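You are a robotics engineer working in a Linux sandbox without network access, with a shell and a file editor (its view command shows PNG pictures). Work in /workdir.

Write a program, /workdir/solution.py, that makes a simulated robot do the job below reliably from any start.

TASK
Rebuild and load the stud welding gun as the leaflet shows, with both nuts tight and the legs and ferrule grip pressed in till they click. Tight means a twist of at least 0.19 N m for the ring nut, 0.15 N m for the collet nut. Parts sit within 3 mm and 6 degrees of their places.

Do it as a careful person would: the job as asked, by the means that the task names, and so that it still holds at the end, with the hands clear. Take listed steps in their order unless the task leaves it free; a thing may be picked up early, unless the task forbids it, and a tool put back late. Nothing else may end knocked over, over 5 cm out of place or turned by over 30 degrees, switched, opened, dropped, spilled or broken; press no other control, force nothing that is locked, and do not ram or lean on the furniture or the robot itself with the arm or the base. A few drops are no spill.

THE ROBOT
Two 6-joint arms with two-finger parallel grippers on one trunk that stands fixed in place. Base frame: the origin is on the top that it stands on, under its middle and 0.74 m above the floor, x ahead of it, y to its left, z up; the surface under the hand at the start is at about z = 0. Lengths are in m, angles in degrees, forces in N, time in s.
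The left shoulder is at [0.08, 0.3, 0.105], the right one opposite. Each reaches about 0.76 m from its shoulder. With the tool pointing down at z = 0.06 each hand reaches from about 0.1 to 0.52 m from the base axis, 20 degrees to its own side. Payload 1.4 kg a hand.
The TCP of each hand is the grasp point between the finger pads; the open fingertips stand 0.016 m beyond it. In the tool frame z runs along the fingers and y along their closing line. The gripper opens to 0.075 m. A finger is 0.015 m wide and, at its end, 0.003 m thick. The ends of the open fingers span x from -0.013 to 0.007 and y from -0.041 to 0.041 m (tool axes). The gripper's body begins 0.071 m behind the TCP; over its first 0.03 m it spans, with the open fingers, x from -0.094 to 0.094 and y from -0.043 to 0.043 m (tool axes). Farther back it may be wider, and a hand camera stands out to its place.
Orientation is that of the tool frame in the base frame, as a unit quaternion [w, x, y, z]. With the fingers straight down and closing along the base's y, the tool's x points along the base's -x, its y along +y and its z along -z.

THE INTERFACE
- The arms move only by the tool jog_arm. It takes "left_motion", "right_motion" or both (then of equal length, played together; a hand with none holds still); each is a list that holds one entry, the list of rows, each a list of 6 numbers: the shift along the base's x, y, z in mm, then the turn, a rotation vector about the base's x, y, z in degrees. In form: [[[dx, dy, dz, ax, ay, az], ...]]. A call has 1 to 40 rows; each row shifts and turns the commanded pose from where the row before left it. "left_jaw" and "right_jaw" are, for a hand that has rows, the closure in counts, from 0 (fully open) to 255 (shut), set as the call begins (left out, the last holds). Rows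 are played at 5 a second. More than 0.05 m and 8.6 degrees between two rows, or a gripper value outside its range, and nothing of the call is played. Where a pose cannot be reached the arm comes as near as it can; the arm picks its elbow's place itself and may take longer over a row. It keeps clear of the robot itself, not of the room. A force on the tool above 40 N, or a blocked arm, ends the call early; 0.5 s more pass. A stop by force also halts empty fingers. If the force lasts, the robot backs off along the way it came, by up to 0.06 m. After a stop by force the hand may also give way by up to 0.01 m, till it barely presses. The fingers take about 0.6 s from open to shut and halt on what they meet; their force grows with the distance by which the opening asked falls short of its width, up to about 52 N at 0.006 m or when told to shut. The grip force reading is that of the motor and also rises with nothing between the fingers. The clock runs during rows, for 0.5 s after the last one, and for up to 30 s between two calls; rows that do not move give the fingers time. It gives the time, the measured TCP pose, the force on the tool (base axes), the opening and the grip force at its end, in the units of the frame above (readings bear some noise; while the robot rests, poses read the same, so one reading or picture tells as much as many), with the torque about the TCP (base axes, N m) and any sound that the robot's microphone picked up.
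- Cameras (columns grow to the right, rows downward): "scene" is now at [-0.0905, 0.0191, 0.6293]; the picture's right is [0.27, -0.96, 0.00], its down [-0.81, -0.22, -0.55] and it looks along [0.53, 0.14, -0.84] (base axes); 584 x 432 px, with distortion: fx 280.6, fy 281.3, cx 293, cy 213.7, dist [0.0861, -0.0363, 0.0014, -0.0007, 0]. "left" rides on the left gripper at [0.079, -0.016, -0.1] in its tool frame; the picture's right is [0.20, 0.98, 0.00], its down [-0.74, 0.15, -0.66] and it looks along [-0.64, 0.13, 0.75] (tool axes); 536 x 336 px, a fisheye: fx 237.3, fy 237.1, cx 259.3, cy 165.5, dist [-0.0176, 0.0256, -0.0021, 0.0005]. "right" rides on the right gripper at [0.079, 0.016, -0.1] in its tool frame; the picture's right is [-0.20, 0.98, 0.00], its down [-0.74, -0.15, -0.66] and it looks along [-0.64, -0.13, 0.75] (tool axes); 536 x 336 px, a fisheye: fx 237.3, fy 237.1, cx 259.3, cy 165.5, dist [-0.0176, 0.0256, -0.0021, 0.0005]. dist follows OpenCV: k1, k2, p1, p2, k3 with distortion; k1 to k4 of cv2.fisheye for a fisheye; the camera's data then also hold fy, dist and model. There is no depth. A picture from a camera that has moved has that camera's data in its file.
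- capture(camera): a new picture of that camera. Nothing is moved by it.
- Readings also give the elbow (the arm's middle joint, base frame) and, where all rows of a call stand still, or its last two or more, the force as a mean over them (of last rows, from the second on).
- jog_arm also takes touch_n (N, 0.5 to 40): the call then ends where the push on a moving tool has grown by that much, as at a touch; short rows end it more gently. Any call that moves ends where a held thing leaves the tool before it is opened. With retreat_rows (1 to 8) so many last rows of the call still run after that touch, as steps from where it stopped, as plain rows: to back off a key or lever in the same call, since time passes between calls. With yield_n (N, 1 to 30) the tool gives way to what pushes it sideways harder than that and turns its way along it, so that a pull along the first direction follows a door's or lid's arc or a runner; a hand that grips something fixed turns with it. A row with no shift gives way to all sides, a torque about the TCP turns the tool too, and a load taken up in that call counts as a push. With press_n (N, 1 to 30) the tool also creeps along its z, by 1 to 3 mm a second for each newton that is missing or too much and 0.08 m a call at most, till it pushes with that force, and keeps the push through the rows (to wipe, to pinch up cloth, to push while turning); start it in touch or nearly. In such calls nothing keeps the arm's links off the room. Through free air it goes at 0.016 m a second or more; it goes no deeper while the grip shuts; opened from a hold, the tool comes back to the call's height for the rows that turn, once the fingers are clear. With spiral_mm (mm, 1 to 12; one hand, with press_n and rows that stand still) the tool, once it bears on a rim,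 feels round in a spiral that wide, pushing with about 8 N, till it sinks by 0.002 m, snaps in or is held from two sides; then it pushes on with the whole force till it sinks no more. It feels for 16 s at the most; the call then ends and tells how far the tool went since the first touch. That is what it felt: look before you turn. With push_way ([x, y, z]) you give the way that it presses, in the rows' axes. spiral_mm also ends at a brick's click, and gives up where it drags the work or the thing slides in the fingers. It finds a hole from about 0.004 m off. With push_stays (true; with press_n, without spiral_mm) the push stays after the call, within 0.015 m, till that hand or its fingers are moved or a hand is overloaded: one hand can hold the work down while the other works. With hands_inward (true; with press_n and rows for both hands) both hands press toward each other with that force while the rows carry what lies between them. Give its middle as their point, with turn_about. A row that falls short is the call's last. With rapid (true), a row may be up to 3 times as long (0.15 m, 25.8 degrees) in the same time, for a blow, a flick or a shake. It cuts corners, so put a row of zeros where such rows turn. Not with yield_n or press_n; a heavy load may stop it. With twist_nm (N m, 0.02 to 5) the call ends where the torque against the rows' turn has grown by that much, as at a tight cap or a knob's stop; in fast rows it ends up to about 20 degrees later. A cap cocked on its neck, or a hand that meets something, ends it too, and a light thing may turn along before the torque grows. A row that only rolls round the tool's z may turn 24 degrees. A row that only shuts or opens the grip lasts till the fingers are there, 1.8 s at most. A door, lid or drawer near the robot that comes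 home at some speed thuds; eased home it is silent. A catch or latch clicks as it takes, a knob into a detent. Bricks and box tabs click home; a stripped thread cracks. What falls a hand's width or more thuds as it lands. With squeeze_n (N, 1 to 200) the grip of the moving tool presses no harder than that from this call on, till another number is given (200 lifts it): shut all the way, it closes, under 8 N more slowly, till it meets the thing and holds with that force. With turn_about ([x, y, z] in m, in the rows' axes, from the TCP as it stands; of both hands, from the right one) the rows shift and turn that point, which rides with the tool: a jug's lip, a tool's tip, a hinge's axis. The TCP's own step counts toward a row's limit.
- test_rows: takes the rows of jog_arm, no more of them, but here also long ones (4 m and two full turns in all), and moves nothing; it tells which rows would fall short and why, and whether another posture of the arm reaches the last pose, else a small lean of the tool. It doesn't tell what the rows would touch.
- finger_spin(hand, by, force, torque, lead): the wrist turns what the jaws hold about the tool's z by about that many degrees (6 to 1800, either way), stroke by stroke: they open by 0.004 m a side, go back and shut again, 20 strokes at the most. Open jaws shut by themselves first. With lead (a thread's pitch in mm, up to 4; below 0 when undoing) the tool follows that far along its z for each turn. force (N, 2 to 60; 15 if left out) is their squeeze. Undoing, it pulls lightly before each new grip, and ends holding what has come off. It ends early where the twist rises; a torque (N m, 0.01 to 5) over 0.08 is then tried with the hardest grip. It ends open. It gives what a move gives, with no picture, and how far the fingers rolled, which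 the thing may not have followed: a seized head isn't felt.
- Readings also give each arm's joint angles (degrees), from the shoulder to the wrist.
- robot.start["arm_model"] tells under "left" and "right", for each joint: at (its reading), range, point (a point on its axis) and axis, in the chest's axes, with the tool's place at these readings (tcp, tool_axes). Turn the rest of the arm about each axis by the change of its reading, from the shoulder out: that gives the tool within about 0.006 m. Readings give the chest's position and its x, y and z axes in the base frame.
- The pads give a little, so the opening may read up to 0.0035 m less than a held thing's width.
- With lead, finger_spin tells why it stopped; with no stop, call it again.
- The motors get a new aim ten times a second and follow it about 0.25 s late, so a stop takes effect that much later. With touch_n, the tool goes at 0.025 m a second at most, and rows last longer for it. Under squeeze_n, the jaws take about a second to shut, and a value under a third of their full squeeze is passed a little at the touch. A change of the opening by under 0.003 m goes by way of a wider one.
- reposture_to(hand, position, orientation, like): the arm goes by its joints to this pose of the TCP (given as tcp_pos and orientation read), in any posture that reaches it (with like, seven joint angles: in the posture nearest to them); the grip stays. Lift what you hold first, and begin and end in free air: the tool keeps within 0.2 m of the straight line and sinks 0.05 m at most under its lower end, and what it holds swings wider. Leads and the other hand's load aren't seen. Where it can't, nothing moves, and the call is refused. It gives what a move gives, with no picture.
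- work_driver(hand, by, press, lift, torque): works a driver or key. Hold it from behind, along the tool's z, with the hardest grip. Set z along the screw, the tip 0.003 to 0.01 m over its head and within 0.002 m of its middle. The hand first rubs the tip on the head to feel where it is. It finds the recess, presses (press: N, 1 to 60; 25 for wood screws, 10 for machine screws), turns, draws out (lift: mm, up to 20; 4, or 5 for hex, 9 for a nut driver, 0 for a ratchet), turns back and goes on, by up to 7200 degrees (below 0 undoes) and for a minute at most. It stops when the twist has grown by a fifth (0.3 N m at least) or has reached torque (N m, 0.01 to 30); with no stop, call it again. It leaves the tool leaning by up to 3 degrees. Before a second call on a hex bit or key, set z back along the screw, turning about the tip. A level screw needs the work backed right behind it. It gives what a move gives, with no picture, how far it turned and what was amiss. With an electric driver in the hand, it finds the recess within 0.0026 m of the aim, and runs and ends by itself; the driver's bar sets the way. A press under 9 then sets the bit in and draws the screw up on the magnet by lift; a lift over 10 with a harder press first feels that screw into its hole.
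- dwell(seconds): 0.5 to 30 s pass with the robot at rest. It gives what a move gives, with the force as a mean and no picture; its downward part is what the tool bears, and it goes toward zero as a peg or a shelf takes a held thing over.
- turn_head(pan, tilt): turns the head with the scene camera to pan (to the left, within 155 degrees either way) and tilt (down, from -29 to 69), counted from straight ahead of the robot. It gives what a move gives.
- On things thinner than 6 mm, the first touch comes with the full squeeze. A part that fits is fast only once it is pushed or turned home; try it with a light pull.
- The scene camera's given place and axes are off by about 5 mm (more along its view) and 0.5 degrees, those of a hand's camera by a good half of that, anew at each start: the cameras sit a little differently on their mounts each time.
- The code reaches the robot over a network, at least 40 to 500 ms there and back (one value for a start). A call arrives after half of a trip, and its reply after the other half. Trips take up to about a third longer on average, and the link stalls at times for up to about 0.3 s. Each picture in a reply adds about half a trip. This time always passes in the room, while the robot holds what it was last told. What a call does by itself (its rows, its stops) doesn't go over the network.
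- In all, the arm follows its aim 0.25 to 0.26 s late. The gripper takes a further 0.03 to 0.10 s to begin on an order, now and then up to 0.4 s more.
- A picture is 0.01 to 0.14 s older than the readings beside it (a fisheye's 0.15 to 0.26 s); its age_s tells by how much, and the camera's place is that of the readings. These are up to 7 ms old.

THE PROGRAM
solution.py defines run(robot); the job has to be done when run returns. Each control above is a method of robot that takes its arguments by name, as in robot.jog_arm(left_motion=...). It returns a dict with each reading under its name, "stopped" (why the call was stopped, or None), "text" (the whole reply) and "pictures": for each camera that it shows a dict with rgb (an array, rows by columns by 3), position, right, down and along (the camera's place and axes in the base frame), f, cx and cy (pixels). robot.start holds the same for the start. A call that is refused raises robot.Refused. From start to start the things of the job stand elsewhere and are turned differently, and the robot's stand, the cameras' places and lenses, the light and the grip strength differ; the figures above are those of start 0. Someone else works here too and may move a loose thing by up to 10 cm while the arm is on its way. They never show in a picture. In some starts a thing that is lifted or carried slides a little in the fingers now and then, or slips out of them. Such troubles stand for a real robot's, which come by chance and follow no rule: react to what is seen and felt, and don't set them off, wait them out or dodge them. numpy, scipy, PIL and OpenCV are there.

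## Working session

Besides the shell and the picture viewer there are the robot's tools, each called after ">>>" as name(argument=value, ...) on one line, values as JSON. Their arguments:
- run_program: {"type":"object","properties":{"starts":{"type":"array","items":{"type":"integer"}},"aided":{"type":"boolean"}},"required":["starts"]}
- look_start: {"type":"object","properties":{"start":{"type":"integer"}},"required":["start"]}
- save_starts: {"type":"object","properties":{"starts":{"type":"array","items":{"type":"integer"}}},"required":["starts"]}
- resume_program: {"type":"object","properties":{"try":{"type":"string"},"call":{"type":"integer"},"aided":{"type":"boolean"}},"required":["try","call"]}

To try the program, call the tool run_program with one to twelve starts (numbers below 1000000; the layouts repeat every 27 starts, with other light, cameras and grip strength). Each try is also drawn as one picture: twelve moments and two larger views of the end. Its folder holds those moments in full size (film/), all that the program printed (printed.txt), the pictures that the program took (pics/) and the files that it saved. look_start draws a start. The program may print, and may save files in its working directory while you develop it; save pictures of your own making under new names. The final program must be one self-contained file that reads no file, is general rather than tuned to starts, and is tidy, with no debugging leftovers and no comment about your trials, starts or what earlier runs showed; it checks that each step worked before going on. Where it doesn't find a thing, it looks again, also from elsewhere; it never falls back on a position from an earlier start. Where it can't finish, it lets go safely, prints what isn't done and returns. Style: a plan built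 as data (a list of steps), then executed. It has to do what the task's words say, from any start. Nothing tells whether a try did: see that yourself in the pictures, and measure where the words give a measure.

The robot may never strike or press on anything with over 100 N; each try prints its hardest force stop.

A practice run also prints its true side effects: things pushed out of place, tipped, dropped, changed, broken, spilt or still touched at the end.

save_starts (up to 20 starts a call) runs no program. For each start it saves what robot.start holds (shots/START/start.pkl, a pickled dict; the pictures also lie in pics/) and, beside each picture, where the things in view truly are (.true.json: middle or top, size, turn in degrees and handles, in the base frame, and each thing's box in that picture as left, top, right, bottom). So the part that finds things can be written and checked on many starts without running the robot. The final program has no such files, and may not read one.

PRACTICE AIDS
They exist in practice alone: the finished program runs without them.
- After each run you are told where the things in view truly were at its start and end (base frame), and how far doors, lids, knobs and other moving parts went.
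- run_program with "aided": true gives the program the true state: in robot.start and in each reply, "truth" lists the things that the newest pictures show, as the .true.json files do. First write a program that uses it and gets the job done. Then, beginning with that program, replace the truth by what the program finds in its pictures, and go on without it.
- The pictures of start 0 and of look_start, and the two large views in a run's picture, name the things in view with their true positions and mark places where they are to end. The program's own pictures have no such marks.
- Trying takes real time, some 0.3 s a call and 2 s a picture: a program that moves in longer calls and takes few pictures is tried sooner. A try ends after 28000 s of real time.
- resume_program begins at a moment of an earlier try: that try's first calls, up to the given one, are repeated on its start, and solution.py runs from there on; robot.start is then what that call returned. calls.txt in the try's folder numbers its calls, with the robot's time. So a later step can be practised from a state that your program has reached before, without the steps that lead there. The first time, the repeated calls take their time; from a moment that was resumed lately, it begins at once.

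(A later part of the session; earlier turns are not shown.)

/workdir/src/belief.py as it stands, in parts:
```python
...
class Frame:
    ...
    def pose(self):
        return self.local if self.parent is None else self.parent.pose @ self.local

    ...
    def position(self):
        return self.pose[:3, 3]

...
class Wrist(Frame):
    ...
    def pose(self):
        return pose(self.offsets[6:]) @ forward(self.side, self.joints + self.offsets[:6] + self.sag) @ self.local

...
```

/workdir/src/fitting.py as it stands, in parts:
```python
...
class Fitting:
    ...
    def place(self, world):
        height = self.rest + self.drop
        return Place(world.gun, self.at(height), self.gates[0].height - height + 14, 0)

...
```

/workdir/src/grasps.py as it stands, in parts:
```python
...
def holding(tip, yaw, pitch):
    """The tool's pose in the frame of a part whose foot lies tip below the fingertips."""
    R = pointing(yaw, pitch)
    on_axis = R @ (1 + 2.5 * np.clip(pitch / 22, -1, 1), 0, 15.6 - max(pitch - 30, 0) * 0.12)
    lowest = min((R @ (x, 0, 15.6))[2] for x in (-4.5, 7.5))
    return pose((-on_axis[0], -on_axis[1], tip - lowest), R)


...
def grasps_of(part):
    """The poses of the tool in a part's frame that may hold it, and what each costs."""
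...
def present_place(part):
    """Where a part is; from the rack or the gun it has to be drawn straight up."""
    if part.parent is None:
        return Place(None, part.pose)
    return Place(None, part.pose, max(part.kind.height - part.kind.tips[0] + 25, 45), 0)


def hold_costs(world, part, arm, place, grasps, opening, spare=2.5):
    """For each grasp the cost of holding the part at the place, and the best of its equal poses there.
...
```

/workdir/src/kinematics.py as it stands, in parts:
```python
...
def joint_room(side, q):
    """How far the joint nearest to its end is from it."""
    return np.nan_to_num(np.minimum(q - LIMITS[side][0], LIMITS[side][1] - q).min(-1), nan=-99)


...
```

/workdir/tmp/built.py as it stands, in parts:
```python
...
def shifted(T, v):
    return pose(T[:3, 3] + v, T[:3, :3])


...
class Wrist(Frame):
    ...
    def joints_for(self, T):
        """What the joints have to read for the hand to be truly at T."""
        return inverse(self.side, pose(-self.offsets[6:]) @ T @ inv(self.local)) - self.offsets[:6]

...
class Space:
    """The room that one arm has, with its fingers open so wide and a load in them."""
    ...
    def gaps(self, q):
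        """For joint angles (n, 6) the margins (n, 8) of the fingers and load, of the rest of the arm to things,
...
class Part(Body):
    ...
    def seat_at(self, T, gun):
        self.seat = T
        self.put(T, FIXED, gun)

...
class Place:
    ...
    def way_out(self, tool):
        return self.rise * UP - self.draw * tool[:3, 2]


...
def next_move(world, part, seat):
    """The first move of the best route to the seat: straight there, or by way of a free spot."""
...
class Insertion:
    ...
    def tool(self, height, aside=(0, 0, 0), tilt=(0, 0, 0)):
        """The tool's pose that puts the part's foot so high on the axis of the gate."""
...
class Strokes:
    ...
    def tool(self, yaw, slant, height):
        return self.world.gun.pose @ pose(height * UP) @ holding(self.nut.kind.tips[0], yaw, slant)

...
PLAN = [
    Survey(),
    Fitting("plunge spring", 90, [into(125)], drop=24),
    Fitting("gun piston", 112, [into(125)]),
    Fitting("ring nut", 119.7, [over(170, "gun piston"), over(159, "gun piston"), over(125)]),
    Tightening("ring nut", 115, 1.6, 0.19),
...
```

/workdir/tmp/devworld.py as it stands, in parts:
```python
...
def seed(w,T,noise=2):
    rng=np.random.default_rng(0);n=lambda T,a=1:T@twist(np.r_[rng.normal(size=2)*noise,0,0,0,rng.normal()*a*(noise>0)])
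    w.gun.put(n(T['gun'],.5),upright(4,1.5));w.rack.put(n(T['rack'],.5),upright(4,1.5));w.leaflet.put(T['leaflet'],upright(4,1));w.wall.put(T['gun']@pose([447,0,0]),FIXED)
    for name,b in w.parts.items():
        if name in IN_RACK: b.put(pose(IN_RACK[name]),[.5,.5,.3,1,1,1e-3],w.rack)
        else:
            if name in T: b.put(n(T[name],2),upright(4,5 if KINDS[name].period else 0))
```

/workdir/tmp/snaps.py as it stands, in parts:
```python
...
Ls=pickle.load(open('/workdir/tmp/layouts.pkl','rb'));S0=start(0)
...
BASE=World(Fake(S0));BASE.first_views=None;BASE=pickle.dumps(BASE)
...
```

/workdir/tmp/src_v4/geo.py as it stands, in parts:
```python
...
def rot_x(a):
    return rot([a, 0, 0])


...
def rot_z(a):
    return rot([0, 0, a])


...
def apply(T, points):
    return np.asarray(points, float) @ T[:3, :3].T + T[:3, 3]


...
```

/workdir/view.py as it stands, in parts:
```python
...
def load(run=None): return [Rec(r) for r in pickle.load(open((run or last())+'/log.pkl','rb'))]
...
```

```bash
cd /workdir && cat > tmp/q3.py <<'E'
from harness import *
import plan
for run,c,n in [('147',65,'gun piston'),('149',60,'gun piston'),('151',86,'gun piston'),('124',239,'stud collet')]:
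    w=pickle.load(open(f'/workdir/runs/037_start{run}/trouble{c}.pkl','rb'))
    part=w.parts[n];step=[s for s in plan.PLAN if getattr(s,'name','')==n][0]
    print(run,apply(part.pose,part.middle).round(),'axis',part.pose[:3,2].round(2),'x',part.pose[:3,0].round(2),'gun',w.gun.position.round(),len(w.tried))
    g,base=grasps_of(part)
    for arm in w.arms.values():
        for spare,op in (2.5,12),(0,6):
            a,_=hold_costs(w,part,arm,present_place(part),g,op,spare);b,_=hold_costs(w,part,arm,step.place(w),g,7,max(spare,1.5))
            print(' ',arm.side,spare,'here',a[:8].round(),'\n           seat',b[:8].round())
E
./py tmp/q3.py; cat src/kinematics.py | sed -n 1,92p
```

```text
147 [564. 188.  10.] axis [ 0.98  0.18 -0.03] x [-0.03 -0.03 -1.  ] gun [328. 150.   1.] 2
  left 2.5 here [inf inf inf inf inf inf inf inf] 
           seat [ 7.  8.  9. 10. 11. 13. 15. 17.]
  left 0 here [inf inf inf inf inf inf inf inf] 
           seat [ 7.  8.  9. 10. 11. 13. 15. 17.]
  right 2.5 here [inf inf inf inf inf inf inf inf] 
           seat [ 7.  8.  9. 11. 12. 14. 15. 17.]
  right 0 here [inf inf inf inf inf inf inf inf] 
           seat [ 7.  8.  9. 11. 12. 14. 15. 17.]
149 [201. 327.   9.] axis [-0.92  0.39 -0.01] x [ 0.02  0.01 -1.  ] gun [329. 102.   1.] 2
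  left 2.5 here [inf inf inf inf inf inf inf inf] 
           seat [ 8.  8.  9. 11. 12. 13. 15. 17.]
  left 0 here [inf inf inf inf inf inf inf inf] 
           seat [ 8.  8.  9. 11. 12. 13. 15. 17.]
  right 2.5 here [inf inf inf inf inf inf inf inf] 
           seat [ 8.  8.  9. 11. 12. 14. 15. 17.]
  right 0 here [inf inf inf inf inf inf inf inf] 
           seat [ 8.  8.  9. 11. 12. 14. 15. 17.]
151 [  89. -195.    9.] axis [ 0.5  -0.86 -0.02] x [-0.03  0.   -1.  ] gun [ 278. -152.    1.] 2
  left 2.5 here [inf inf inf inf inf inf inf inf] 
           seat [ 7.  8.  9. 10. 12. 13. 15. 17.]
  left 0 here [inf inf inf inf inf inf inf inf] 
           seat [ 7.  8.  9. 10. 12. 13. 15. 17.]
  right 2.5 here [inf inf inf inf inf inf inf inf] 
           seat [ 7.  8.  9. 10. 12. 14. 16. 17.]
  right 0 here [inf inf inf inf inf inf inf inf] 
           seat [ 7.  8.  9. 10. 12. 14. 16. 17.]
124 [ 357. -249.    6.] axis [0.72 0.69 0.  ] x [ 0.08 -0.08 -0.99] gun [ 280. -149.    1.] 4
  left 2.5 here [inf inf inf inf inf inf inf inf] 
           seat [10. 11. 12. 13. 15. 16. 18. 20.]
  left 0 here [inf inf inf inf inf inf inf inf] 
           seat [10. 11. 12. 13. 15. 16. 18. 20.]
  right 2.5 here [inf inf inf inf inf inf inf inf] 
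           seat [10. 11. 13. 14. 16. 17. 19. 21.]
  right 0 here [inf inf inf inf inf inf inf inf] 
           seat [10. 11. 13. 14. 16. 17. 19. 21.]
from geo import *

# ---------------------------------------------------------------- the arms' geometry

SIDES = ("left", "right")
SHOULDER = {"left": np.array([60.0, 300, 105]), "right": np.array([60.0, -300, 105])}
LIMITS = {"left": np.array([[-173.0, -88, -88, -178, -88, -118], [148, 118, 85, -2, 88, 118]]),
          "right": np.array([[-148.0, -88, -88, -178, -88, -118], [173, 118, 85, -2, 88, 118]])}
LINKS = ((0, 0, 0), (20, 0, 0), (0, 0, 264), (245, 0, 60), (0, 0, -74), (0, 0, 0))
AXES = (2, 1, 1, 1, 0, 2)
LINK_WEIGHTS = (0, 12.8, 10.8, 4.4, 3.9, 8.8)
LINK_CENTRES = ((0, 0, 0, 1), (0, 0, 132, 1), (120, 0, 55, 1), (20, 0, -50, 1), (0, 0, 0, 1), (0, 0, -70, 1))
COMPLIANCE = (0, 0.05, 0.1, 0.25, 0.6, 0)
DOWN = np.diag([-1.0, 1, -1])
TOOL = pose((-44, 0, -166.3), DOWN)


def pointing(yaw, pitch):
    """The tool's orientation with its fingers tipped from straight down by pitch toward yaw."""
    return rot_z(yaw) @ rot_y(-pitch) @ DOWN


def link_poses(side, q):
    """The poses of the six links and of the tool, for joint angles of shape (..., 6)."""
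    q = np.asarray(q, float) * RAD
    T, poses = pose(SHOULDER[side]), []
    for j, (link, axis) in enumerate(zip(LINKS, AXES)):
        a, b = (axis + 1) % 3, (axis + 2) % 3
        joint = np.tile(pose(link), q.shape[:-1] + (1, 1))
        joint[..., a, a] = joint[..., b, b] = np.cos(q[..., j])
        joint[..., b, a], joint[..., a, b] = np.sin(q[..., j]), -np.sin(q[..., j])
        T = T @ joint
        poses.append(T)
    return np.stack(poses + [T @ TOOL], -3)


def forward(side, q):
    return link_poses(side, q)[..., 6, :, :]


def joint_rates(side, q, point=None):
    """Shift of a point (by default the TCP) and turn of the tool per degree of each joint."""
    poses = link_poses(side, q)
    axes = poses[np.arange(6), :3, AXES]
    point = poses[6, :3, 3] if point is None else point
    return np.hstack([np.cross(axes, point - poses[:6, :3, 3]) * RAD, axes]).T


def sag(side, q):
    """How far the weight of the arm bends each joint beyond its reading."""
    poses = link_poses(side, q)[..., :6, :3, :]
    centres = np.einsum("...lij,lj->...li", poses, LINK_CENTRES)
    levers = np.einsum("jl,...jli->...ji", np.triu([LINK_WEIGHTS] * 6), centres[..., None, :, :] - poses[..., None, :, 3])
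    axes = np.stack([poses[..., j, :, axis] for j, axis in enumerate(AXES)], -2)
    return (np.cross(UP, levers) * axes).sum(-1) / 1000 * COMPLIANCE


def inverse(side, T):
    """Joint angles for tool poses of shape (..., 4, 4); NaN where the arm is too short."""
    wrist = T @ inv(TOOL)
    x, y, z = np.moveaxis(wrist[..., :3, 3] - SHOULDER[side], -1, 0)
    turn = np.arctan2(y, x)
    cos, sin = np.cos(turn)[..., None], np.sin(turn)[..., None]
    ahead = cos * wrist[..., 0, :3] + sin * wrist[..., 1, :3]
    across = cos * wrist[..., 1, :3] - sin * wrist[..., 0, :3]
    slope = np.arctan2(ahead[..., 2], wrist[..., 2, 2])
    r = np.hypot(x, y) - LINKS[1][0] - LINKS[4][2] * np.sin(slope)
    z = z - LINKS[4][2] * np.cos(slope)
    upper, fore, far = LINKS[2][2], norm(LINKS[3]), np.hypot(r, z)
    bend = (upper ** 2 + far ** 2 - fore ** 2) / (2 * upper * far)
    lift = np.arctan2(r, z) - np.arccos(np.where(np.abs(bend) <= 1, bend, np.nan))
    elbow = np.arctan2(r - upper * np.sin(lift), z - upper * np.cos(lift)) - np.arctan2(LINKS[3][0], LINKS[3][2])
    return np.stack([turn, lift, elbow - lift, slope - elbow, -np.arcsin(across[..., 2].clip(-1, 1)),
                     np.arctan2(across[..., 0], across[..., 1])], -1) / RAD


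def joint_room(side, q):
    """How far the joint nearest to its end is from it."""
    return np.nan_to_num(np.minimum(q - LIMITS[side][0], LIMITS[side][1] - q).min(-1), nan=-99)


def between(a, b, step):
    """Evenly spaced values after a up to b, no component moving by more than step."""
    count = max(1, int(np.ceil(np.abs((np.asarray(b, float) - a) / step).max() - 1e-6)))
    return [a + (np.asarray(b, float) - a) * (i + 1) / count for i in range(count)]


def straight(A, B, mm, degrees):
    """Poses after A up to B along a straight line."""
    shift, turn = B[:3, 3] - A[:3, 3], rotvec(B[:3, :3] @ A[:3, :3].T)
    return [pose(A[:3, 3] + t * shift, rot(t * turn) @ A[:3, :3])
            for t in between(0.0, 1.0, 1 / max(norm(shift) / mm, norm(turn) / degrees, 1))]
```

```bash
cd /workdir && ls -t tmp/*.py | head -50 | tr '\n' ' '; cat tmp/devworld.py; cat tmp/snaps.py; grep -l next_move tmp/*.py | tr '\n' ' '; cat tmp/ed.py
```

```text
tmp/q3.py tmp/q2.py tmp/q1.py tmp/mont.py tmp/solution_038.py tmp/sol_inj_now.py tmp/sol_dev.py tmp/harness.py tmp/sol_inj.py tmp/e1.py tmp/q.py tmp/dt.py tmp/drops.py tmp/sol_drop.py tmp/f2.py tmp/firsts.py tmp/sag.py tmp/built.py tmp/t.py tmp/sp.py tmp/fx.py tmp/sp2.py tmp/snaps.py tmp/t2.py tmp/col0.py tmp/sol_dev_keep.py tmp/stops.py tmp/ed.py tmp/plans.py tmp/sum.py tmp/fr2.py tmp/cmp.py tmp/selfc2.py tmp/alltruth.py tmp/devworld.py tmp/reach.py tmp/exp.py tmp/show.py tmp/selfc.py tmp/fr.py tmp/top.py tmp/err2.py tmp/err1.py tmp/ba1.py tmp/fing.py tmp/gun0.py tmp/kin0.py from plan import *
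import dev
NAMES={'first gun leg':'gun leg','second gun leg':'gun leg2'}
class Fake:
    Refused=ValueError
    def __init__(s,start): s.start=start
def seed(w,T,noise=2):
    rng=np.random.default_rng(0);n=lambda T,a=1:T@twist(np.r_[rng.normal(size=2)*noise,0,0,0,rng.normal()*a*(noise>0)])
    w.gun.put(n(T['gun'],.5),upright(4,1.5));w.rack.put(n(T['rack'],.5),upright(4,1.5));w.leaflet.put(T['leaflet'],upright(4,1));w.wall.put(T['gun']@pose([447,0,0]),FIXED)
    for name,b in w.parts.items():
        if name in IN_RACK: b.put(pose(IN_RACK[name]),[.5,.5,.3,1,1,1e-3],w.rack)
        else:
            if name in T: b.put(n(T[name],2),upright(4,5 if KINDS[name].period else 0))
from dev import *
from devworld import *
Ls=pickle.load(open('/workdir/tmp/layouts.pkl','rb'));S0=start(0)
def picture(png,data):
    g,f,c,k,fe=data;return Picture(dict(right=g[:3,0],down=g[:3,1],along=g[:3,2],position=g[:3,3]/1000,rgb=cv2.imdecode(png,1),f=f[0],fy=f[1],cx=c[0],cy=c[1],dist=k[:5 if not fe else 4],model='fisheye' if fe else None))
BASE=World(Fake(S0));BASE.first_views=None;BASE=pickle.dumps(BASE)
def replay(snap,fresh=False,colours=None):
    c,st,png,data=snap;belief,cams,bodies,arms=pickle.loads(st);w=pickle.loads(BASE);p=picture(png,data);w.table_colours={} if colours is None else colours
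    if fresh:
        w.head.local=p.given
        for k,(wr,q,wd) in arms.items(): a=w.arms[k];a.joints=a.wrist.joints=q;a.width=wd
    else:
        w.belief,w.cameras,w.bodies=belief,cams,bodies;w.gun,w.rack,w.leaflet,w.wall=bodies[:4];w.fixtures=bodies[:7];w.parts={b.name:b for b in bodies[7:]};w.head=cams['scene'].parent
        for k,(wr,q,wd) in arms.items(): a=w.arms[k];a.wrist=wr;a.joints=q;a.width=wd
    for b in w.parts.values(): b.kind=KINDS[b.name]
    return w,View(w,c,p)
def runs(pre='033'): return [(int(d.split('start')[1]),pickle.load(open(d+'/snaps.pkl','rb'))) for d in sorted(glob.glob('/workdir/runs/%s*'%pre))]
def err(b,T): d=untwist(inv(T)@b.pose);return '%s(%.0f,%.0f,%.1f)'%('' if b.found else 'NO',d[0],d[1],d[5])
tmp/built.py tmp/plans.py tmp/reach.py tmp/sol_drop.py tmp/solution_038.py def sub(f,a,b):
    f='/workdir/src/'+f+'.py';s=open(f).read();assert s.count(a)==1,(f,a,s.count(a));open(f,'w').write(s.replace(a,b))
def cut(f,a,b,new):
    f='/workdir/src/'+f+'.py';s=open(f).read();assert s.count(a)==1,(f,a,s.count(a));i=s.index(a);j=len(s) if b is None else s.index(b,i+1);open(f,'w').write(s[:i]+new+s[j:])
```

```bash
cd /workdir && cp -r src tmp/src_v5 && cat tmp/built.py; cat > tmp/tight.py <<'E'
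from snaps import *
import sys,time
def clearance(w,part,m):
    sp=Space(w,m.arm,m.width,ignore=[part],alone=True);way=present_place(part).way_out(m.tool)
    q=m.arm.wrist.joints_for(np.array([shifted(m.tool,s*way) for s in (0,.5,1)]));g=sp.gaps(q)
    return g[0,0],g[:,1:-2].min(),g[:,-2].min()/8
ids=[int(a) for a in sys.argv[1:]] or range(27)
for k in ids:
    w=pickle.loads(BASE);seed(w,Ls[k],0);out=[];t=time.time()
    for st in PLAN[1:]:
        if isinstance(st,Tightening): continue
        part=w.parts[st.name]
        try:
            m=next_move(w,part,st.place(w));c=clearance(w,part,m)
            if c[0]<5 or c[1]<9 or m.cost>45: out.append('%s %s c%.0f f%.1f r%.1f j%.0f w%.0f roll%.0f%s'%(st.name.split()[-1],m.arm.side[0],m.cost,*c,m.width-part.kind.width,np.degrees(np.arcsin(m.tool[2,1])),'' if m.place.frame else ' via'))
        except Trouble as e: out.append(st.name+' NONE')
        part.seat_at(st.at(st.rest),w.gun)
    print(k,'%.0fs'%(time.time()-t),' | '.join(out),flush=True)
E
(./py tmp/tight.py $(seq 0 13) > tmp/o1.txt & ./py tmp/tight.py $(seq 14 26) > tmp/o2.txt; wait); cat tmp/o1.txt tmp/o2.txt
```

```text
"""Rebuilds and loads the stud welding gun in the order of its leaflet.

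The job is the list PLAN at the end of this file. All things are found by their colours and measured by
their edges; one filter keeps the true places of the hands, cameras and parts.
"""
import re
from contextlib import contextmanager, suppress
from dataclasses import dataclass

import cv2
import numpy as np
from scipy.spatial import ConvexHull
from scipy.spatial.transform import Rotation

# ---------------------------------------------------------------- poses (mm, degrees)

RAD = np.pi / 180
UP = np.array([0.0, 0.0, 1.0])


def norm(v):
    return float(np.linalg.norm(v))


def unit(v):
    v = np.asarray(v, float)
    return v / (np.linalg.norm(v, axis=-1, keepdims=True) + 1e-12)


def wrap(angle, period=360.0):
    return (angle + period / 2) % period - period / 2


def bearing(v):
    return float(np.arctan2(v[1], v[0]) / RAD)


def rot(vector):
    return cv2.Rodrigues(np.asarray(vector, float) * RAD)[0]


def rotvec(R):
    return Rotation.from_matrix(R[:3, :3]).as_rotvec() / RAD


def rot_x(a):
    return rot([a, 0, 0])


def rot_y(a):
    return rot([0, a, 0])


def rot_z(a):
    return rot([0, 0, a])


def pose(p=(0, 0, 0), R=None):
    T = np.eye(4)
    T[:3, 3] = p
    if R is not None:
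        T[:3, :3] = R
    return T


def inv(T):
    return pose(-T[:3, :3].T @ T[:3, 3], T[:3, :3].T)


def apply(T, points):
    return np.asarray(points, float) @ T[:3, :3].T + T[:3, 3]


def twist(d):
    """The pose for a shift d[:3] and a rotation vector d[3:]."""
    return pose(d[:3], rot(d[3:]))


def untwist(T):
    return np.concatenate([T[:3, 3], rotvec(T)])


def shifted(T, v):
    return pose(T[:3, 3] + v, T[:3, :3])


def turned(T, vector, about):
    R = rot(vector)
    return pose(about + R @ (T[:3, 3] - about), R @ T[:3, :3])


def lean(T):
    """The angle between a pose's z and the vertical."""
    return float(np.arccos(np.clip(T[2, 2], -1, 1)) / RAD)


# ---------------------------------------------------------------- shapes

SKIN = 0.35


class Lathe:
    """A solid of revolution about a vertical axis; the profile runs anticlockwise in (r, z)."""

    def __init__(self, profile, at=(0, 0), rims=None, sides=None):
        self.profile = np.array(profile, float)
        self.at = np.array([*at, 0.0])
        count = len(profile)
        self.rims = [i for i in (range(count) if rims is None else rims) if profile[i][0] > 0]
        self.sides = list(range(count) if sides is None else sides)
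        self.radius = self.profile[:, 0].max()
        self.low, self.high = self.profile[:, 1].min(), self.profile[:, 1].max()
        self.corners = self.at + [(x, y, z) for x in (-self.radius, self.radius)
                                  for y in (-self.radius, self.radius) for z in (self.low, self.high)]
        self.table = None

    def curves(self, eye):
        found = [("ring", self.at + [0, 0, z], r) for r, z in self.profile[self.rims]]
        d = eye - self.at
        far, way = np.hypot(d[0], d[1]) + 1e-6, np.arctan2(d[1], d[0])
        for i in self.sides:
            (r0, z0), (r1, z1) = self.profile[i], self.profile[(i + 1) % len(self.profile)]
            if z1 > z0 and r0 > 0:
                cos = np.clip((r0 + (d[2] - z0) * (r1 - r0) / (z1 - z0)) / far, -1, 1)
                for a in way + np.arccos(cos) * np.array([1, -1]):
                    e = np.array([np.cos(a), np.sin(a), 0])
                    found.append(("line" if abs(cos) < 1 else "none",
                                  self.at + r0 * e + z0 * UP, self.at + r1 * e + z1 * UP))
        return found

    def distance(self, points):
        out = np.hypot(points[:, 0] - self.at[0], points[:, 1] - self.at[1]) - self.radius
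        off = np.maximum(self.low - points[:, 2], points[:, 2] - self.high)
        return np.hypot(out.clip(0), off.clip(0)) + np.minimum(np.maximum(out, off), 0)

    def hides(self, points, eye):
        if self.table is None:
            outline = self.profile - [0, self.low]
            outline[outline[:, 0] <= 0, 0] = -2
            table = np.zeros((int((self.high - self.low) * 8) + 17, int(self.radius * 8) + 26), np.uint8)
            cv2.fillPoly(table, [np.round(outline * 8 + [16, 8]).astype(np.int32)], 1)
            self.table = cv2.distanceTransform(table, cv2.DIST_L2, 3) > SKIN * 8 + 0.5
        p, d = points - self.at, unit(eye - points)
        a = d[:, 0] ** 2 + d[:, 1] ** 2 + 1e-9
        b = (p[:, :2] * d[:, :2]).sum(1)
        root = np.sqrt(np.maximum(b * b - a * ((p[:, :2] ** 2).sum(1) - self.radius ** 2), 0))
        ends = (np.array([self.low, self.high]) - p[:, 2:]) / (d[:, 2:] + 1e-9)
        near = np.maximum(np.maximum((-b - root) / a, ends.min(1)), 0)
        far = np.minimum(np.minimum((-b + root) / a, ends.max(1)), np.linalg.norm(eye - points, axis=1))
        hidden = np.zeros(len(points), bool)
        i = np.flatnonzero(far > near)
        t = near[i, None] + (far - near)[i, None] * np.linspace(0, 1, 28)
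        q = p[i, None] + d[i, None] * t[..., None]
        row = np.round((q[..., 2] - self.low) * 8 + 8).astype(int)
        hidden[i] = self.table[row, np.round(np.hypot(q[..., 0], q[..., 1]) * 8 + 16).astype(int)].any(1)
        return hidden


class Hull:
    """A convex solid; edges are the corner pairs that show in pictures (by default all creases)."""

    def __init__(self, corners, edges=None):
        self.corners = np.array(corners, float)
        hull = ConvexHull(self.corners)
        self.planes = np.unique(hull.equations.round(5), axis=0)
        if edges is None:
            edges = sorted({tuple(sorted(set(hull.simplices[i]) & set(hull.simplices[j])))
                            for i, near in enumerate(hull.neighbors) for j in near
                            if hull.equations[i, :3] @ hull.equations[j, :3] < 0.95})
        self.edges = edges

    def curves(self, eye):
        return [("line", self.corners[i], self.corners[j]) for i, j in self.edges]

    def distance(self, points):
        return (points @ self.planes[:, :3].T + self.planes[:, 3]).max(1)

    def hides(self, points, eye):
        height = points @ self.planes[:, :3].T + self.planes[:, 3] + SKIN
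        rise = (eye - points) @ self.planes[:, :3].T + 1e-9
        t = -height / rise
        return np.where(rise < 0, t, 0).max(1).clip(0) < np.where(rise > 0, t, 1).min(1).clip(None, 1)


class Mark:
    """Edges that lie on the surface of a solid."""

    def __init__(self, *curves):
        self.lines = [(kind, np.array(a, float), np.array(b, float)) for kind, a, b in curves]
        self.corners = np.zeros((0, 3))

    def curves(self, eye):
        return self.lines

    def distance(self, points):
        return np.full(len(points), np.inf)

    def hides(self, points, eye):
        return np.zeros(len(points), bool)


class Balls:
    """Balls (x, y, z, radius) that stand for something in the way."""

    def __init__(self, balls):
        self.balls = balls

    def hides(self, points, eye):
        rays, centres = unit(points - eye), self.balls[:, :3] - eye
        along = (rays @ centres.T).clip(0, np.linalg.norm(points - eye, axis=1)[:, None])
        return ((centres ** 2).sum(1) - 2 * along * (rays @ centres.T) + along ** 2 < self.balls[:, 3] ** 2).any(1)


def box(x, y, z, edges=None):
    return Hull([(a, b, c) for a in x for b in y for c in z], edges)


def tube(inner, outer, low, high, at=(0, 0), **shown):
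    return Lathe([(inner, low), (outer, low), (outer, high), (inner, high)], at, **shown)


def edge_points(shape, eye, spacing, counts=None):
    """Points on the edges of a shape (a list of solids) seen from eye, their tangents and curves."""
    curves = [c for solid in shape for c in solid.curves(eye)]
    if counts is None:
        counts = [0 if kind == "none" else
                  int(max(6, 2 * np.pi * b / spacing) if kind == "ring" else norm(b - a) / spacing)
                  for kind, a, b in curves]
    points, tangents = [], []
    for (kind, a, b), n in zip(curves, counts):
        t = (np.arange(n) + 0.5) / max(n, 1)
        if kind == "ring":
            c, s = np.cos(2 * np.pi * t), np.sin(2 * np.pi * t)
            points.append(a + b * np.stack([c, s, 0 * t], 1))
            tangents.append(np.stack([-s, c, 0 * t], 1))
        else:
            points.append(a + (b - a) * t[:, None])
            tangents.append(np.tile(unit(b - a), (n, 1)))
    return np.concatenate(points), np.concatenate(tangents), np.repeat(np.arange(len(counts)), counts)


def hidden(points, bodies):
    """Which points (camera frame) lie behind one of the bodies, given as (shape, pose in camera)."""
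    mask = np.zeros(len(points), bool)
    for shape, T in bodies:
        back = inv(T)
        local = apply(back, points)
        for solid in shape:
            left = np.flatnonzero(~mask)
            mask[left] = solid.hides(local[left], back[:3, 3])
    return mask


# ---------------------------------------------------------------- pictures

@dataclass(frozen=True)
class Tint:
    """A colour against the table's, in logarithms: the range of its brightness, its red and its blue over
    green, and how much these two scatter."""
    brightness: tuple
    hue: tuple
    scatter: tuple

    def likeness(self, tints):
        light, hue = tints[..., 0], tints[..., 1:]
        if norm(self.hue) > 0.3:
            hue = hue * np.minimum(1, 1.1 * norm(self.hue) / (np.hypot(hue[..., :1], hue[..., 1:]) + 1e-6))
        off = (hue - np.float32(self.hue)) / np.float32(self.scatter)
        return np.exp(-0.5 * (off[..., 0] ** 2 + off[..., 1] ** 2 + ((light - light.clip(*self.brightness)) / 0.08) ** 2))


BENCH = Tint((-1.2, 0.04), (0.005, -0.02), (0.02, 0.035))
PRINT = "fine dark strokes"


class Picture:
    def __init__(self, data):
        u, _, v = np.linalg.svd(np.array([data["right"], data["down"], data["along"]], float).T)
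        self.given = pose(np.array(data["position"]) * 1000, u @ v)
        self.rgb = np.ascontiguousarray(data["rgb"])
        self.f = np.array([data["f"], data.get("fy", data["f"])], float)
        self.c = np.array([data["cx"], data["cy"]], float)
        self.k = np.array([*data.get("dist", ()), 0, 0, 0, 0, 0], float)
        self.fisheye = data.get("model") == "fisheye"
        self.size = np.array(self.rgb.shape[1::-1])
        root = np.sqrt(self.rgb.astype(np.float32) + 12) * 20
        mix = np.array([[0.3, 0.5, 0.2], [1.1, -1.1, 0], [0.5, 0.5, -1.0]], np.float32)
        self.tones = cv2.GaussianBlur(root @ mix.T, (0, 0), 0.55)
        self.fields, self.tints = {}, None

    def calibrate(self, pixels, before=None):
        """Relates all colours to that of the lit table, which most of these pixels show; returns that colour."""
        logs = np.log(cv2.GaussianBlur(self.rgb.astype(np.float32), (0, 0), 0.5) + 8)
        tints = logs @ np.array([[1 / 3, 1, 0], [1 / 3, -1, -1], [1 / 3, 0, 1]], np.float32)
        table = before
        if len(pixels):
            found = self.sample(pixels[:, None], tints)[:, 0]
            usual = np.median(found, 0) if before is None else before
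            found = found[np.abs(found - usual)[:, 1:].max(1) < 0.04]
            if len(found) > 40 or before is None:
                table = np.median(found[found[:, 0] >= np.median(found[:, 0])], 0)
        self.tints = tints - table.astype(np.float32)
        sheen = cv2.medianBlur((self.tints[::3, ::3, 0] * 400).clip(0, 255).astype(np.uint8), 21)
        self.tints[..., 0] -= cv2.resize(sheen, self.rgb.shape[1::-1]) / np.float32(400)
        return table

    def evidence(self, tint, blur=0):
        """For each pixel how likely it shows this tint (from 0 to 1), smeared by blur pixels."""
        if (tint, blur) not in self.fields:
            if blur:
                found = cv2.GaussianBlur(self.evidence(tint), (0, 0), blur)
            elif tint is PRINT:
                light = np.ascontiguousarray(self.tints[..., 0])
                strokes = cv2.morphologyEx(light, cv2.MORPH_BLACKHAT, np.ones((7, 7))) * (1 - self.evidence(BENCH))
                found = np.minimum(cv2.GaussianBlur((strokes - 0.04).clip(0, 0.3), (0, 0), 3) * 25, 1)
            else:
                like = tint.likeness(self.tints)
                found = like / (like + 0.06 + (0 if tint is BENCH else self.evidence(BENCH)))
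            self.fields[tint, blur] = found
        return self.fields[tint, blur]

    def field(self, blur):
        """The direction of the edges at each pixel (as a doubled angle), smeared by blur pixels."""
        if blur not in self.fields:
            gx = cv2.Sobel(self.tones, cv2.CV_32F, 1, 0) / 8
            gy = cv2.Sobel(self.tones, cv2.CV_32F, 0, 1) / 8
            xx, xy, yy = (gx * gx).sum(2), (gx * gy).sum(2), (gy * gy).sum(2)
            power = xx + yy
            around = cv2.GaussianBlur(power, (0, 0), 1.5)
            field = np.dstack([xx - yy, 2 * xy]) / (0.3 * power + 1.4 * around + 12)[..., None]
            self.fields[blur] = cv2.GaussianBlur(field, (0, 0), blur) * np.hypot(1, blur) if blur else field
        return self.fields[blur]

    def project(self, points):
        X, k = np.asarray(points, float), self.k
        if self.fisheye:
            r = np.hypot(X[..., 0], X[..., 1]) + 1e-9
            t = np.arctan2(r, X[..., 2]).clip(0, 1.6)
            s = t * t
            m = X[..., :2] * (t * (1 + s * (k[0] + s * (k[1] + s * (k[2] + s * k[3])))) / r)[..., None]
        else:
            x, y = (np.moveaxis(X[..., :2], -1, 0) / np.maximum(X[..., 2], 1e-3)).clip(-1.6, 1.6)
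            s = x * x + y * y
            g = 1 + s * (k[0] + s * (k[1] + s * k[4]))
            m = np.stack([x * g + 2 * k[2] * x * y + k[3] * (s + 2 * x * x),
                          y * g + k[2] * (s + 2 * y * y) + 2 * k[3] * x * y], -1)
        return m * self.f + self.c

    def ray(self, pixels):
        aim = (np.asarray(pixels, float) - self.c) / self.f
        m = aim.copy()
        for _ in range(12):
            r = np.linalg.norm(m, axis=-1, keepdims=True) + 1e-9
            d = np.concatenate([m * np.sin(r) / r, np.cos(r)] if self.fisheye else [m, np.ones_like(r)], -1)
            m = m + aim - (self.project(d) - self.c) / self.f
        return unit(d)

    def shows(self, pixels, border=4):
        inside = ((pixels >= border) & (pixels <= self.size - 1 - border)).all(-1)
        if self.fisheye:
            inside &= np.linalg.norm(pixels - self.c, axis=-1) < 258 - border
        return inside

    def sample(self, pixels, image=None):
        image = self.tones if image is None else image
        grid = np.asarray(pixels, np.float32).reshape(len(pixels), -1, 2)
        values = cv2.remap(image, grid, None, cv2.INTER_LINEAR, borderMode=cv2.BORDER_REPLICATE)
        return values.reshape(pixels.shape[:-1] + image.shape[2:])

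    def edges_across(self, pixels, normals, reach):
        """Offsets along each normal and the strength of the edge peaks found there (0 where none)."""
        steps = np.arange(-reach - 1.5, reach + 1.6, 0.5)
< truncated lines 373-2145 >
...ol, move.end])
            take(world, part, move)
            if move.place is not place:
                set_down(world, move.arm, [move.place])
        raise Trouble(f"no hand gets a good hold of the {part.name}")

    def do(self, world):
        part = world.parts[self.name]
        if not world.setbacks:
            world.rig.clicked = False
        Insertion(world, part, self, *self.fetch(world, part, self.place(world))).run()


class Insertion:
    """Guides a held part through its gates, watched by the cameras of both hands."""

    def __init__(self, world, part, fitting, arm, goal):
        self.world, self.part, self.fitting, self.arm = world, part, fitting, arm
        self.yaw = bearing((inv(world.gun.pose) @ goal)[:, 0])
        self.gate = fitting.gates[0]

    @property
    def hosts(self):
        return [self.world.parts[name] for name in self.gate.hosts]

    @property
    def height(self):
        return apply(inv(self.world.gun.pose), self.part.position)[2]

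    @property
    def engaged(self):
        x, y, z = apply(inv(self.world.gun.pose), self.part.position)
        return np.hypot(x, y - self.fitting.y) < 6 and z < self.fitting.gates[0].height + 8

    def tool(self, height, aside=(0, 0, 0), tilt=(0, 0, 0)):
        """The tool's pose that puts the part's foot so high on the axis of the gate."""
        gun = self.world.gun.pose
        axes = [inv(gun) @ host.pose for host in self.hosts] or [pose((0, self.fitting.y, 0))]
        points = np.array([T[:3, 3] + T[:3, 2] * (self.gate.height - T[2, 3]) / T[2, 2] for T in axes])
        yaw = self.yaw + (wrap(bearing(points[0] - points[1]) - self.yaw, 180) if len(points) == 2 else 0)
        goal = shifted(gun @ pose((*points.mean(0)[:2], height), rot_z(yaw)), aside)
        return turned(goal, tilt, goal[:3, 3]) @ inv(self.part.local)

    def inspect(self, disturbed=True):
        check_width(self.arm, self.part)
        if disturbed:
            self.part.loosen([0.4, 0.05, 0.4, 0.1, 1.5, 0.7], contact(self.part))
            for host in self.hosts:
                host.sway()
        for arm in self.arm, self.world.other(self.arm):
            view = self.world.look(arm.side)
            if arm is self.arm:
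                check_hold(view, self.part)
            else:
                view.measure(self.part)
            for host in self.hosts:
                view.measure(host)

    def move_to(self, height, force=0.0, mm=2.0):
        push = self.arm.give(-force * UP, point=self.part.position)
        self.arm.glide(self.tool(height), mm, 2, push=push, free=False)

    def line_up(self):
        arm, level = self.arm, self.gate.height
        travel(self.world, arm, self.tool(level + 14))
        stand_by(self.world, self.world.other(arm), [self.tool(level)])
        self.inspect()
        arm.glide(self.tool(level + 6), 3)
        self.inspect(disturbed=False)
        arm.settle(self.tool(level + 4), 0.5, self.part.local[:3, 3], tries=2)

    def go_straight(self):
        if self.height > self.gate.height + 12:
            self.move_to(self.gate.height + 4, mm=4)
        self.move_to(self.gate.height - 4)

    def go_slanted(self, side):
        """Tips the part so that the rims overlap, drags it till they catch, and stands it up."""
        arm, level = self.arm, self.gate.height
        way = side * unit((self.part if self.part.kind.period == 180 else arm).pose[:3, 1] * [1, 1, 0])
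        tilt = 5.5 * self.gate.way * np.cross(UP, way)
        for _ in range(2):
            arm.glide(self.tool(level + 4, -1.5 * way, tilt), 3, 3, free=False)
        arm.glide(self.tool(level - 1, -1.5 * way, tilt), 2, free=False)
        centred = arm.joints_along([self.tool(level - 1, tilt=tilt)])[0] + arm.bias
        arm.play([centred + arm.give(drag * way - 2.2 * UP, point=self.part.position)
                  for drag in np.linspace(0, 1.5, 7)])
        self.move_to(level - 5, 2)

    def enter(self, gate):
        self.gate = gate
        for attempt in range(7):
            if attempt > 0:
                self.move_to(gate.height + 6, mm=3)
                self.inspect()
            self.go_slanted((-1) ** (attempt - 1)) if attempt % 3 else self.go_straight()
            if self.height > gate.height - 2.5:
                self.move_to(gate.height - 3, 2.5)
            if self.height < gate.height - 2.5:
                return
        raise Trouble(f"the {self.part.name} does not go in")

    def go_down(self):
        """Lowers the part to its seat; one that clicks is pressed till it does."""
        level, click = self.fitting.rest + self.fitting.drop, self.fitting.click
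        for force in (2, 4, 6, 9) if click else (0 if self.fitting.drop else 2, 4, 6):
            with suppress(Trouble):
                self.move_to(level - click * (force > 2), force, mm=3)
            if self.world.rig.clicked if click else self.height < level + 1.8:
                return
        if self.height > level + 5:
            raise Trouble(f"the {self.part.name} sticks above its seat")

    def withdraw(self):
        if self.engaged and spans(self.arm, self.part):
            self.move_to(self.fitting.gates[0].height + 12, mm=3)

    def run(self):
        world, arm, part, fitting = self.world, self.arm, self.part, self.fitting
        with undone_by(self.withdraw):
            if not self.engaged:
                self.line_up()
            for gate in fitting.gates:
                if self.height > gate.height - 2.5:
                    self.enter(gate)
            self.go_down()
        clear = headroom(part, arm.pose)
        let_go(arm, part, world.gun)
        arm.glide(backed_off(arm, arm.pose, max(clear + 3, 25)), 6, free=False)
        seat = pose((0, fitting.y, fitting.rest), rot_z(self.yaw))
        shows = fitting.rest + part.kind.height > BOSS_TOP
        if shows and not seen_seated(world, part, seat, 7 if fitting.click else 2):
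            raise Trouble(f"the {part.name} is not in its seat")
        if fitting.click and not world.rig.clicked:
            raise Trouble(f"the {part.name} did not click")
        part.seat_at(seat, world.gun)


# ---------------------------------------------------------------- tightening a nut


@dataclass
class Tightening:
    """A nut is screwed down to rest (mm over the table), till it bears a twist (N m) well above needed."""
    name: str
    rest: float
    pitch: float
    needed: float

    def __str__(self):
        return f"tightening the {self.name}"

    def do(self, world):
        Strokes(world, world.parts[self.name], self).run()


class Strokes:
    """Turns a nut clockwise about the gun's axis, with a new grip for each stroke."""

    YAWS = np.arange(-270, 271, 6)
    PUSH = 2.5

    def __init__(self, world, nut, tightening):
        self.world, self.nut, self.tightening = world, nut, tightening
        self.arm, self.slant, self.first, self.last = self.widest_stroke()
        self.yaw, self.turned, self.start = (self.first + self.last) / 2 + 18, 0.0, nut.seat[2, 3]

    def widest_stroke(self):
        found = []
        for arm in self.world.arms.values():
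            space = Space(self.world, arm, self.nut.kind.width + 10, ignore=[self.nut], alone=True)
            for slant in range(0, 41, 5):
                tools = np.array([self.tool(yaw, slant, self.tightening.rest) for yaw in self.YAWS])
                free = np.isfinite(posture_costs(space, tools, 6, spare=3))
                ends = np.flatnonzero(np.diff(np.concatenate([[0], free, [0]]))).reshape(-1, 2)
                away = norm(arm.pose[:3, 3] - self.nut.position)
                found += [(min(6 * (b - a), 220) - slant - away / 8, arm, slant, self.YAWS[b - 1], self.YAWS[a])
                          for a, b in ends if b - a > 5]
        if not found:
            raise Trouble(f"no arm has room to turn the {self.nut.name}")
        return max(found, key=lambda stroke: stroke[0])[1:]

    def height(self, turned):
        return max(self.start - turned / 360 * self.tightening.pitch, self.tightening.rest)

    def tool(self, yaw, slant, height):
        return self.world.gun.pose @ pose(height * UP) @ holding(self.nut.kind.tips[0], yaw, slant)

    def arc(self, to, step):
        """Joint angles that swing the hand round the axis from its present yaw."""
        return self.arm.joints_along([self.tool(yaw, self.slant, self.height(self.turned + max(self.yaw - yaw, 0)))
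                                      for yaw in between(self.yaw, to, step)])

    def read_yaw(self):
        yaw = bearing(np.cross((inv(self.world.gun.pose) @ self.arm.pose)[:3, 1], UP))
        return self.yaw + wrap(yaw - self.yaw)

    def turn(self, to, step, **options):
        """Turns the gripped nut; tells whether it went without a stop."""
        push = self.arm.give(-self.PUSH * UP, point=self.nut.position)
        done = self.arm.follow(self.arc(to, step), push=push, free=False, **options)
        before, self.yaw = self.yaw, (self.yaw + to) / 2
        self.yaw = self.read_yaw()
        self.turned += before - self.yaw
        return done

    def grip(self):
        self.world.look(self.arm.side)
        self.arm.settle(self.tool(self.yaw, self.slant, self.height(self.turned)), 1.0, tries=2)
        self.arm.grip(200)
        check_width(self.arm, self.nut)

    def release(self):
        self.arm.relax()
        self.arm.open_to(self.nut.kind.width + 10)

    def regrip(self):
        self.release()
        self.arm.must_follow(self.arc(self.first, 7.5))
        self.yaw = self.first
        self.grip()

    def wrench(self):
        """Leads the hand by a few degrees at a time, which bounds the twist; tells whether the nut is tight."""
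        for nudge in range(14):
            if self.yaw < self.last + 6:
                self.regrip()
            self.turn(self.yaw - 5, 2.5, rest=2)
            twist_read = self.world.rig.reply[self.arm.side + "_ft_torque"][2]
            if twist_read > 2 * self.tightening.needed + 0.05:
                return True
            if nudge > 0 and twist_read < 0.15:
                break
        return False

    def screw(self):
        expected = (self.start - self.tightening.rest) / self.tightening.pitch * 360
        for _ in range(int((expected + 900) / (self.first - self.last)) + 4):
            if self.yaw < self.last + 12:
                self.regrip()
            if not self.turn(self.last, 6, twist_nm=self.tightening.needed + 0.1) and self.wrench():
                return
        raise Trouble(f"the {self.nut.name} does not get tight")

    def leave(self):
        self.nut.seat_at(pose(self.height(self.turned) * UP), self.world.gun)
        self.release()
        self.arm.glide(backed_off(self.arm, self.arm.pose, 35), 6, free=False)

    def run(self):
        world, arm, nut, tightening = self.world, self.arm, self.nut, self.tightening
        busy = [self.tool(yaw, self.slant, self.start) for yaw in (self.first, self.last, self.yaw)]
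        stand_by(world, world.other(arm), busy)
        travel(world, arm, backed_off(arm, busy[-1], 35), nut.kind.width + 10)
        world.look(arm.side)
        with undone_by(self.leave):
            arm.glide(self.tool(self.yaw, self.slant, self.start), 4)
            self.grip()
            self.screw()
        self.leave()
        seat = pose(tightening.rest * UP)
        seated = seen_seated(world, nut, seat)
        nut.seat_at(seat if seated or not nut.found else pose(nut.local[2, 3] * UP), world.gun)
        if not seated:
            raise Trouble(f"the {nut.name} is not down on its seat")


LEGS = ("first gun leg", "second gun leg")
PLAN = [
    Survey(),
    Fitting("plunge spring", 90, [into(125)], drop=24),
    Fitting("gun piston", 112, [into(125)]),
    Fitting("ring nut", 119.7, [over(170, "gun piston"), over(159, "gun piston"), over(125)]),
    Tightening("ring nut", 115, 1.6, 0.19),
    Fitting("dust bellows", 131, [over(170, "gun piston"), over(159, "gun piston")]),
    Fitting("stud collet", 154, [into(170, "gun piston")]),
    Fitting("collet nut", 161.3, [over(192, "stud collet"), over(179, "stud collet"), over(170, "stud collet")]),
    Tightening("collet nut", 158, 1.1, 0.15),
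    Fitting("long weld stud", 173, [into(192, "stud collet")]),
    Fitting("first gun leg", 90, [into(114)], y=LEG_SPAN, click=True),
    Fitting("second gun leg", 90, [into(114)], y=-LEG_SPAN, click=True),
    Fitting("foot plate", 194.5, [over(223, *LEGS), over(208, *LEGS)], yaw=90),
    Fitting("ferrule grip", 194.5, [over(223, "long weld stud"), over(213, "foot plate"), into(205, "foot plate")], click=True),
    Fitting("ceramic ferrule", 206, [over(223, "long weld stud"), into(214.5, "ferrule grip")], drop=2),
]
ATTEMPTS = 8


def regroup(world):
    """After a trouble: finds out what the hands still hold, and makes room for a new attempt."""
    for arm in world.arms.values():
        arm.relax()
        if arm.load is not None and not spans(arm, arm.load):
            arm.load.lose()
            arm.load = None
    if world.setbacks > 1 and world.gun.found:
        for arm in world.arms.values():
            with suppress(Trouble):
                if arm.load is None and world.setbacks % 3 == 0:
                    arm.wrist.forget(0.4)
                    calibrate(world, arm)
                park(world, arm)


def carry_out(world, step):
    """Does one step of the plan, trying again after a trouble; tells whether it is done."""
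    for world.setbacks in range(ATTEMPTS):
        try:
            if world.setbacks:
                regroup(world)
            step.do(world)
            return True
        except (Trouble, ValueError) as trouble:
            print(f"While {step}: {trouble}.")
    return False


def stand_down(world):
    """Puts down what a hand still holds, and takes both hands clear."""
    for arm in world.arms.values():
        with suppress(Trouble):
            if arm.load is not None:
                set_down(world, arm, free_spots(world, arm.load))
    for arm in world.arms.values():
        with suppress(Trouble):
            park(world, arm)


def run(robot):
    world = World(robot)
    left = list(PLAN)
    while left and carry_out(world, left[0]):
        left.pop(0)
    stand_down(world)
    print("Not done: " + ", ".join(map(str, left)) + "." if left else "The gun is rebuilt and loaded.")
0 6s 
1 6s 
2 7s 
3 7s 
4 7s 
5 6s 
6 6s plate r c25 f23.9 r7.1 j56 w12 roll0
7 6s 
8 6s 
9 7s nut l c52 f34.5 r15.2 j18 w12 roll0 via | plate l c30 f35.1 r5.3 j39 w12 roll0
10 8s plate l c51 f29.9 r7.1 j37 w12 roll0 via
11 8s 
12 6s 
13 6s 
14 6s 
15 7s piston l c42 f31.0 r2.3 j6 w8 roll0 | grip l c28 f15.0 r7.8 j8 w12 roll0
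16 9s ferrule l c41 f11.2 r3.2 j57 w8 roll0
17 5s 
18 6s plate r c25 f44.1 r7.1 j61 w12 roll0
19 5s 
20 15s spring l c104 f0.9 r-2.1 j3 w6 roll0 via
21 10s nut l c37 f3.8 r3.9 j35 w8 roll0
22 6s 
23 6s 
24 6s nut l c19 f63.9 r8.9 j26 w12 roll0 | plate r c24 f2.9 r23.8 j51 w12 roll0
25 6s 
26 7s 
```

```bash
cd /workdir && cat > tmp/q4.py <<'E'
from snaps import *
import sys
k=int(sys.argv[1]);name=sys.argv[2]
w=pickle.loads(BASE);seed(w,Ls[k],0)
for st in PLAN[1:]:
    if st.name==name: break
    if not isinstance(st,Tightening): w.parts[st.name].seat_at(st.at(st.rest),w.gun)
part=w.parts[name];tip=part.kind.tips[-1]
for arm in w.arms.values():
    sp=Space(w,arm,part.kind.width+8,ignore=[part],alone=True)
    C=[(y,p,r) for y in range(0,360,5) for p in range(-45,66,5) for r in range(-30,31,5)]
    H={(p,r):pose(tip*UP)@pose(R=rot_x(r))@pose(-tip*UP)@holding(tip,0,p) for _,p,r in C if _==0}
    T=np.array([pose(part.position,rot_z(y))@H[p,r] for y,p,r in C])
    q=arm.wrist.joints_for(T);ok=joint_room(arm.side,q)>2;ok&=q[:,2]>-70
    i=np.flatnonzero(ok);g=np.concatenate([sp.gaps(q[i[j:j+300]]) for j in range(0,len(i),300)])
    T2=T[i].copy();T2[:,:3,3]+=8*UP-42*T2[:,:3,2];q2=arm.wrist.joints_for(T2);g2=np.concatenate([sp.gaps(q2[j:j+300]) for j in range(0,len(i),300)])
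    s=np.minimum(np.minimum(g[:,0],g2[:,0])*1.5,np.minimum(g[:,1:-2].min(1),g2[:,1:-2].min(1)));s[joint_room(arm.side,q2)<1]=-99
    for lim in (0,5,10,15,20,30):
        m=np.array([abs(C[j][2])<=lim for j in i])
        if m.any():
            b=np.flatnonzero(m)[s[m].argmax()];print(arm.side,lim,C[i[b]],round(s[b],1),g[b].round(),q[i[b]].round())
E
./py tmp/q4.py 20 "plunge spring" & ./py tmp/q4.py 21 "collet nut" > tmp/o2.txt; wait; cat tmp/o2.txt
```

```text
left 0 (325, 15, 0) -1.0 [  0.  -1.  92. 235. 182. 457. 314.  16.] [-22.  30.  -5. -41.  -3. -13.]
left 5 (275, 15, 5) 0.6 [  0.   4.  90. 295. 182. 421. 297.  15.] [-22.  28.  -2. -39. -11. -62.]
left 10 (270, 15, 10) 2.2 [  2.   2.  88. 277. 184. 414. 348.  13.] [-23.  24.   5. -46. -10. -67.]
left 15 (270, 15, 10) 2.2 [  2.   2.  88. 277. 184. 414. 348.  13.] [-23.  24.   5. -46. -10. -67.]
left 20 (270, 15, 10) 2.2 [  2.   2.  88. 277. 184. 414. 348.  13.] [-23.  24.   5. -46. -10. -67.]
left 30 (275, 25, 25) 3.1 [  2.   3.  58. 217. 192. 408. 427.  10.] [-23.  11.  29. -75. -11. -65.]
right 0 (355, 45, 0) -5.8 [ -0.  -5.  28. 194. 178. 174. 228.  16.] [ 57.  65. -59. -32. -39. -53.]
right 5 (75, 30, -5) -3.0 [ -2.   1.  60. 275. 179. 270. 235.  15.] [ 48.  62. -59. -34.   9.  26.]
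right 10 (70, 30, -10) -2.4 [ -2.   1.  58. 255. 183. 262. 318.  13.] [ 50.  57. -48. -42.   2.  22.]
right 15 (70, 30, -10) -2.4 [ -2.   1.  58. 255. 183. 262. 318.  13.] [ 50.  57. -48. -42.   2.  22.]
right 20 (70, 30, -10) -2.4 [ -2.   1.  58. 255. 183. 262. 318.  13.] [ 50.  57. -48. -42.   2.  22.]
right 30 (70, 30, -10) -2.4 [ -2.   1.  58. 255. 183. 262. 318.  13.] [ 50.  57. -48. -42.   2.  22.]
left 0 (220, 45, 0) 3.8 [  3.  12.  15.  53. 102. 221. 270.   3.] [-67.  -8.  51. -60. -43. -67.]
left 5 (215, 45, 5) 6.2 [  4.  14.  13.  59. 102. 229. 259.   2.] [-67.  -9.  53. -61. -43. -74.]
left 10 (210, 45, 10) 8.8 [  6.   9.  12.  66.  96. 239. 247.   0.] [-67. -11.  54. -61. -44. -81.]
left 15 (210, 45, 15) 8.9 [  6.  12.  10.  64.  81. 248. 210.  -1.] [-67. -15.  59. -66. -43. -80.]
left 20 (210, 45, 15) 8.9 [  6.  12.  10.  64.  81. 248. 210.  -1.] [-67. -15.  59. -66. -43. -80.]
left 30 (210, 45, 15) 8.9 [  6.  12.  10.  64.  81. 248. 210.  -1.] [-67. -15.  59. -66. -43. -80.]
right 0 (350, -5, 0) -7.8 [ -4.  -8.  75.  98. 181. 138. 248.   3.] [ 77.  18.  19. -37.   5. -87.]
right 5 (45, -20, 5) -0.6 [  0.  -1.  47.  63. 140.  73. 116.   1.] [ 76.  39.  -9. -16.  14. -28.]
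right 10 (45, -20, 5) -0.6 [  0.  -1.  47.  63. 140.  73. 116.   1.] [ 76.  39.  -9. -16.  14. -28.]
right 15 (0, 0, -15) -0.3 [ -0.   3.  71.  83. 170.  77. 114.  -2.] [ 81.  33.  -3. -16.  -2. -81.]
right 20 (0, 0, -15) -0.3 [ -0.   3.  71.  83. 170.  77. 114.  -2.] [ 81.  33.  -3. -16.  -2. -81.]
right 30 (0, 0, -15) -0.3 [ -0.   3.  71.  83. 170.  77. 114.  -2.] [ 81.  33.  -3. -16.  -2. -81.]
```

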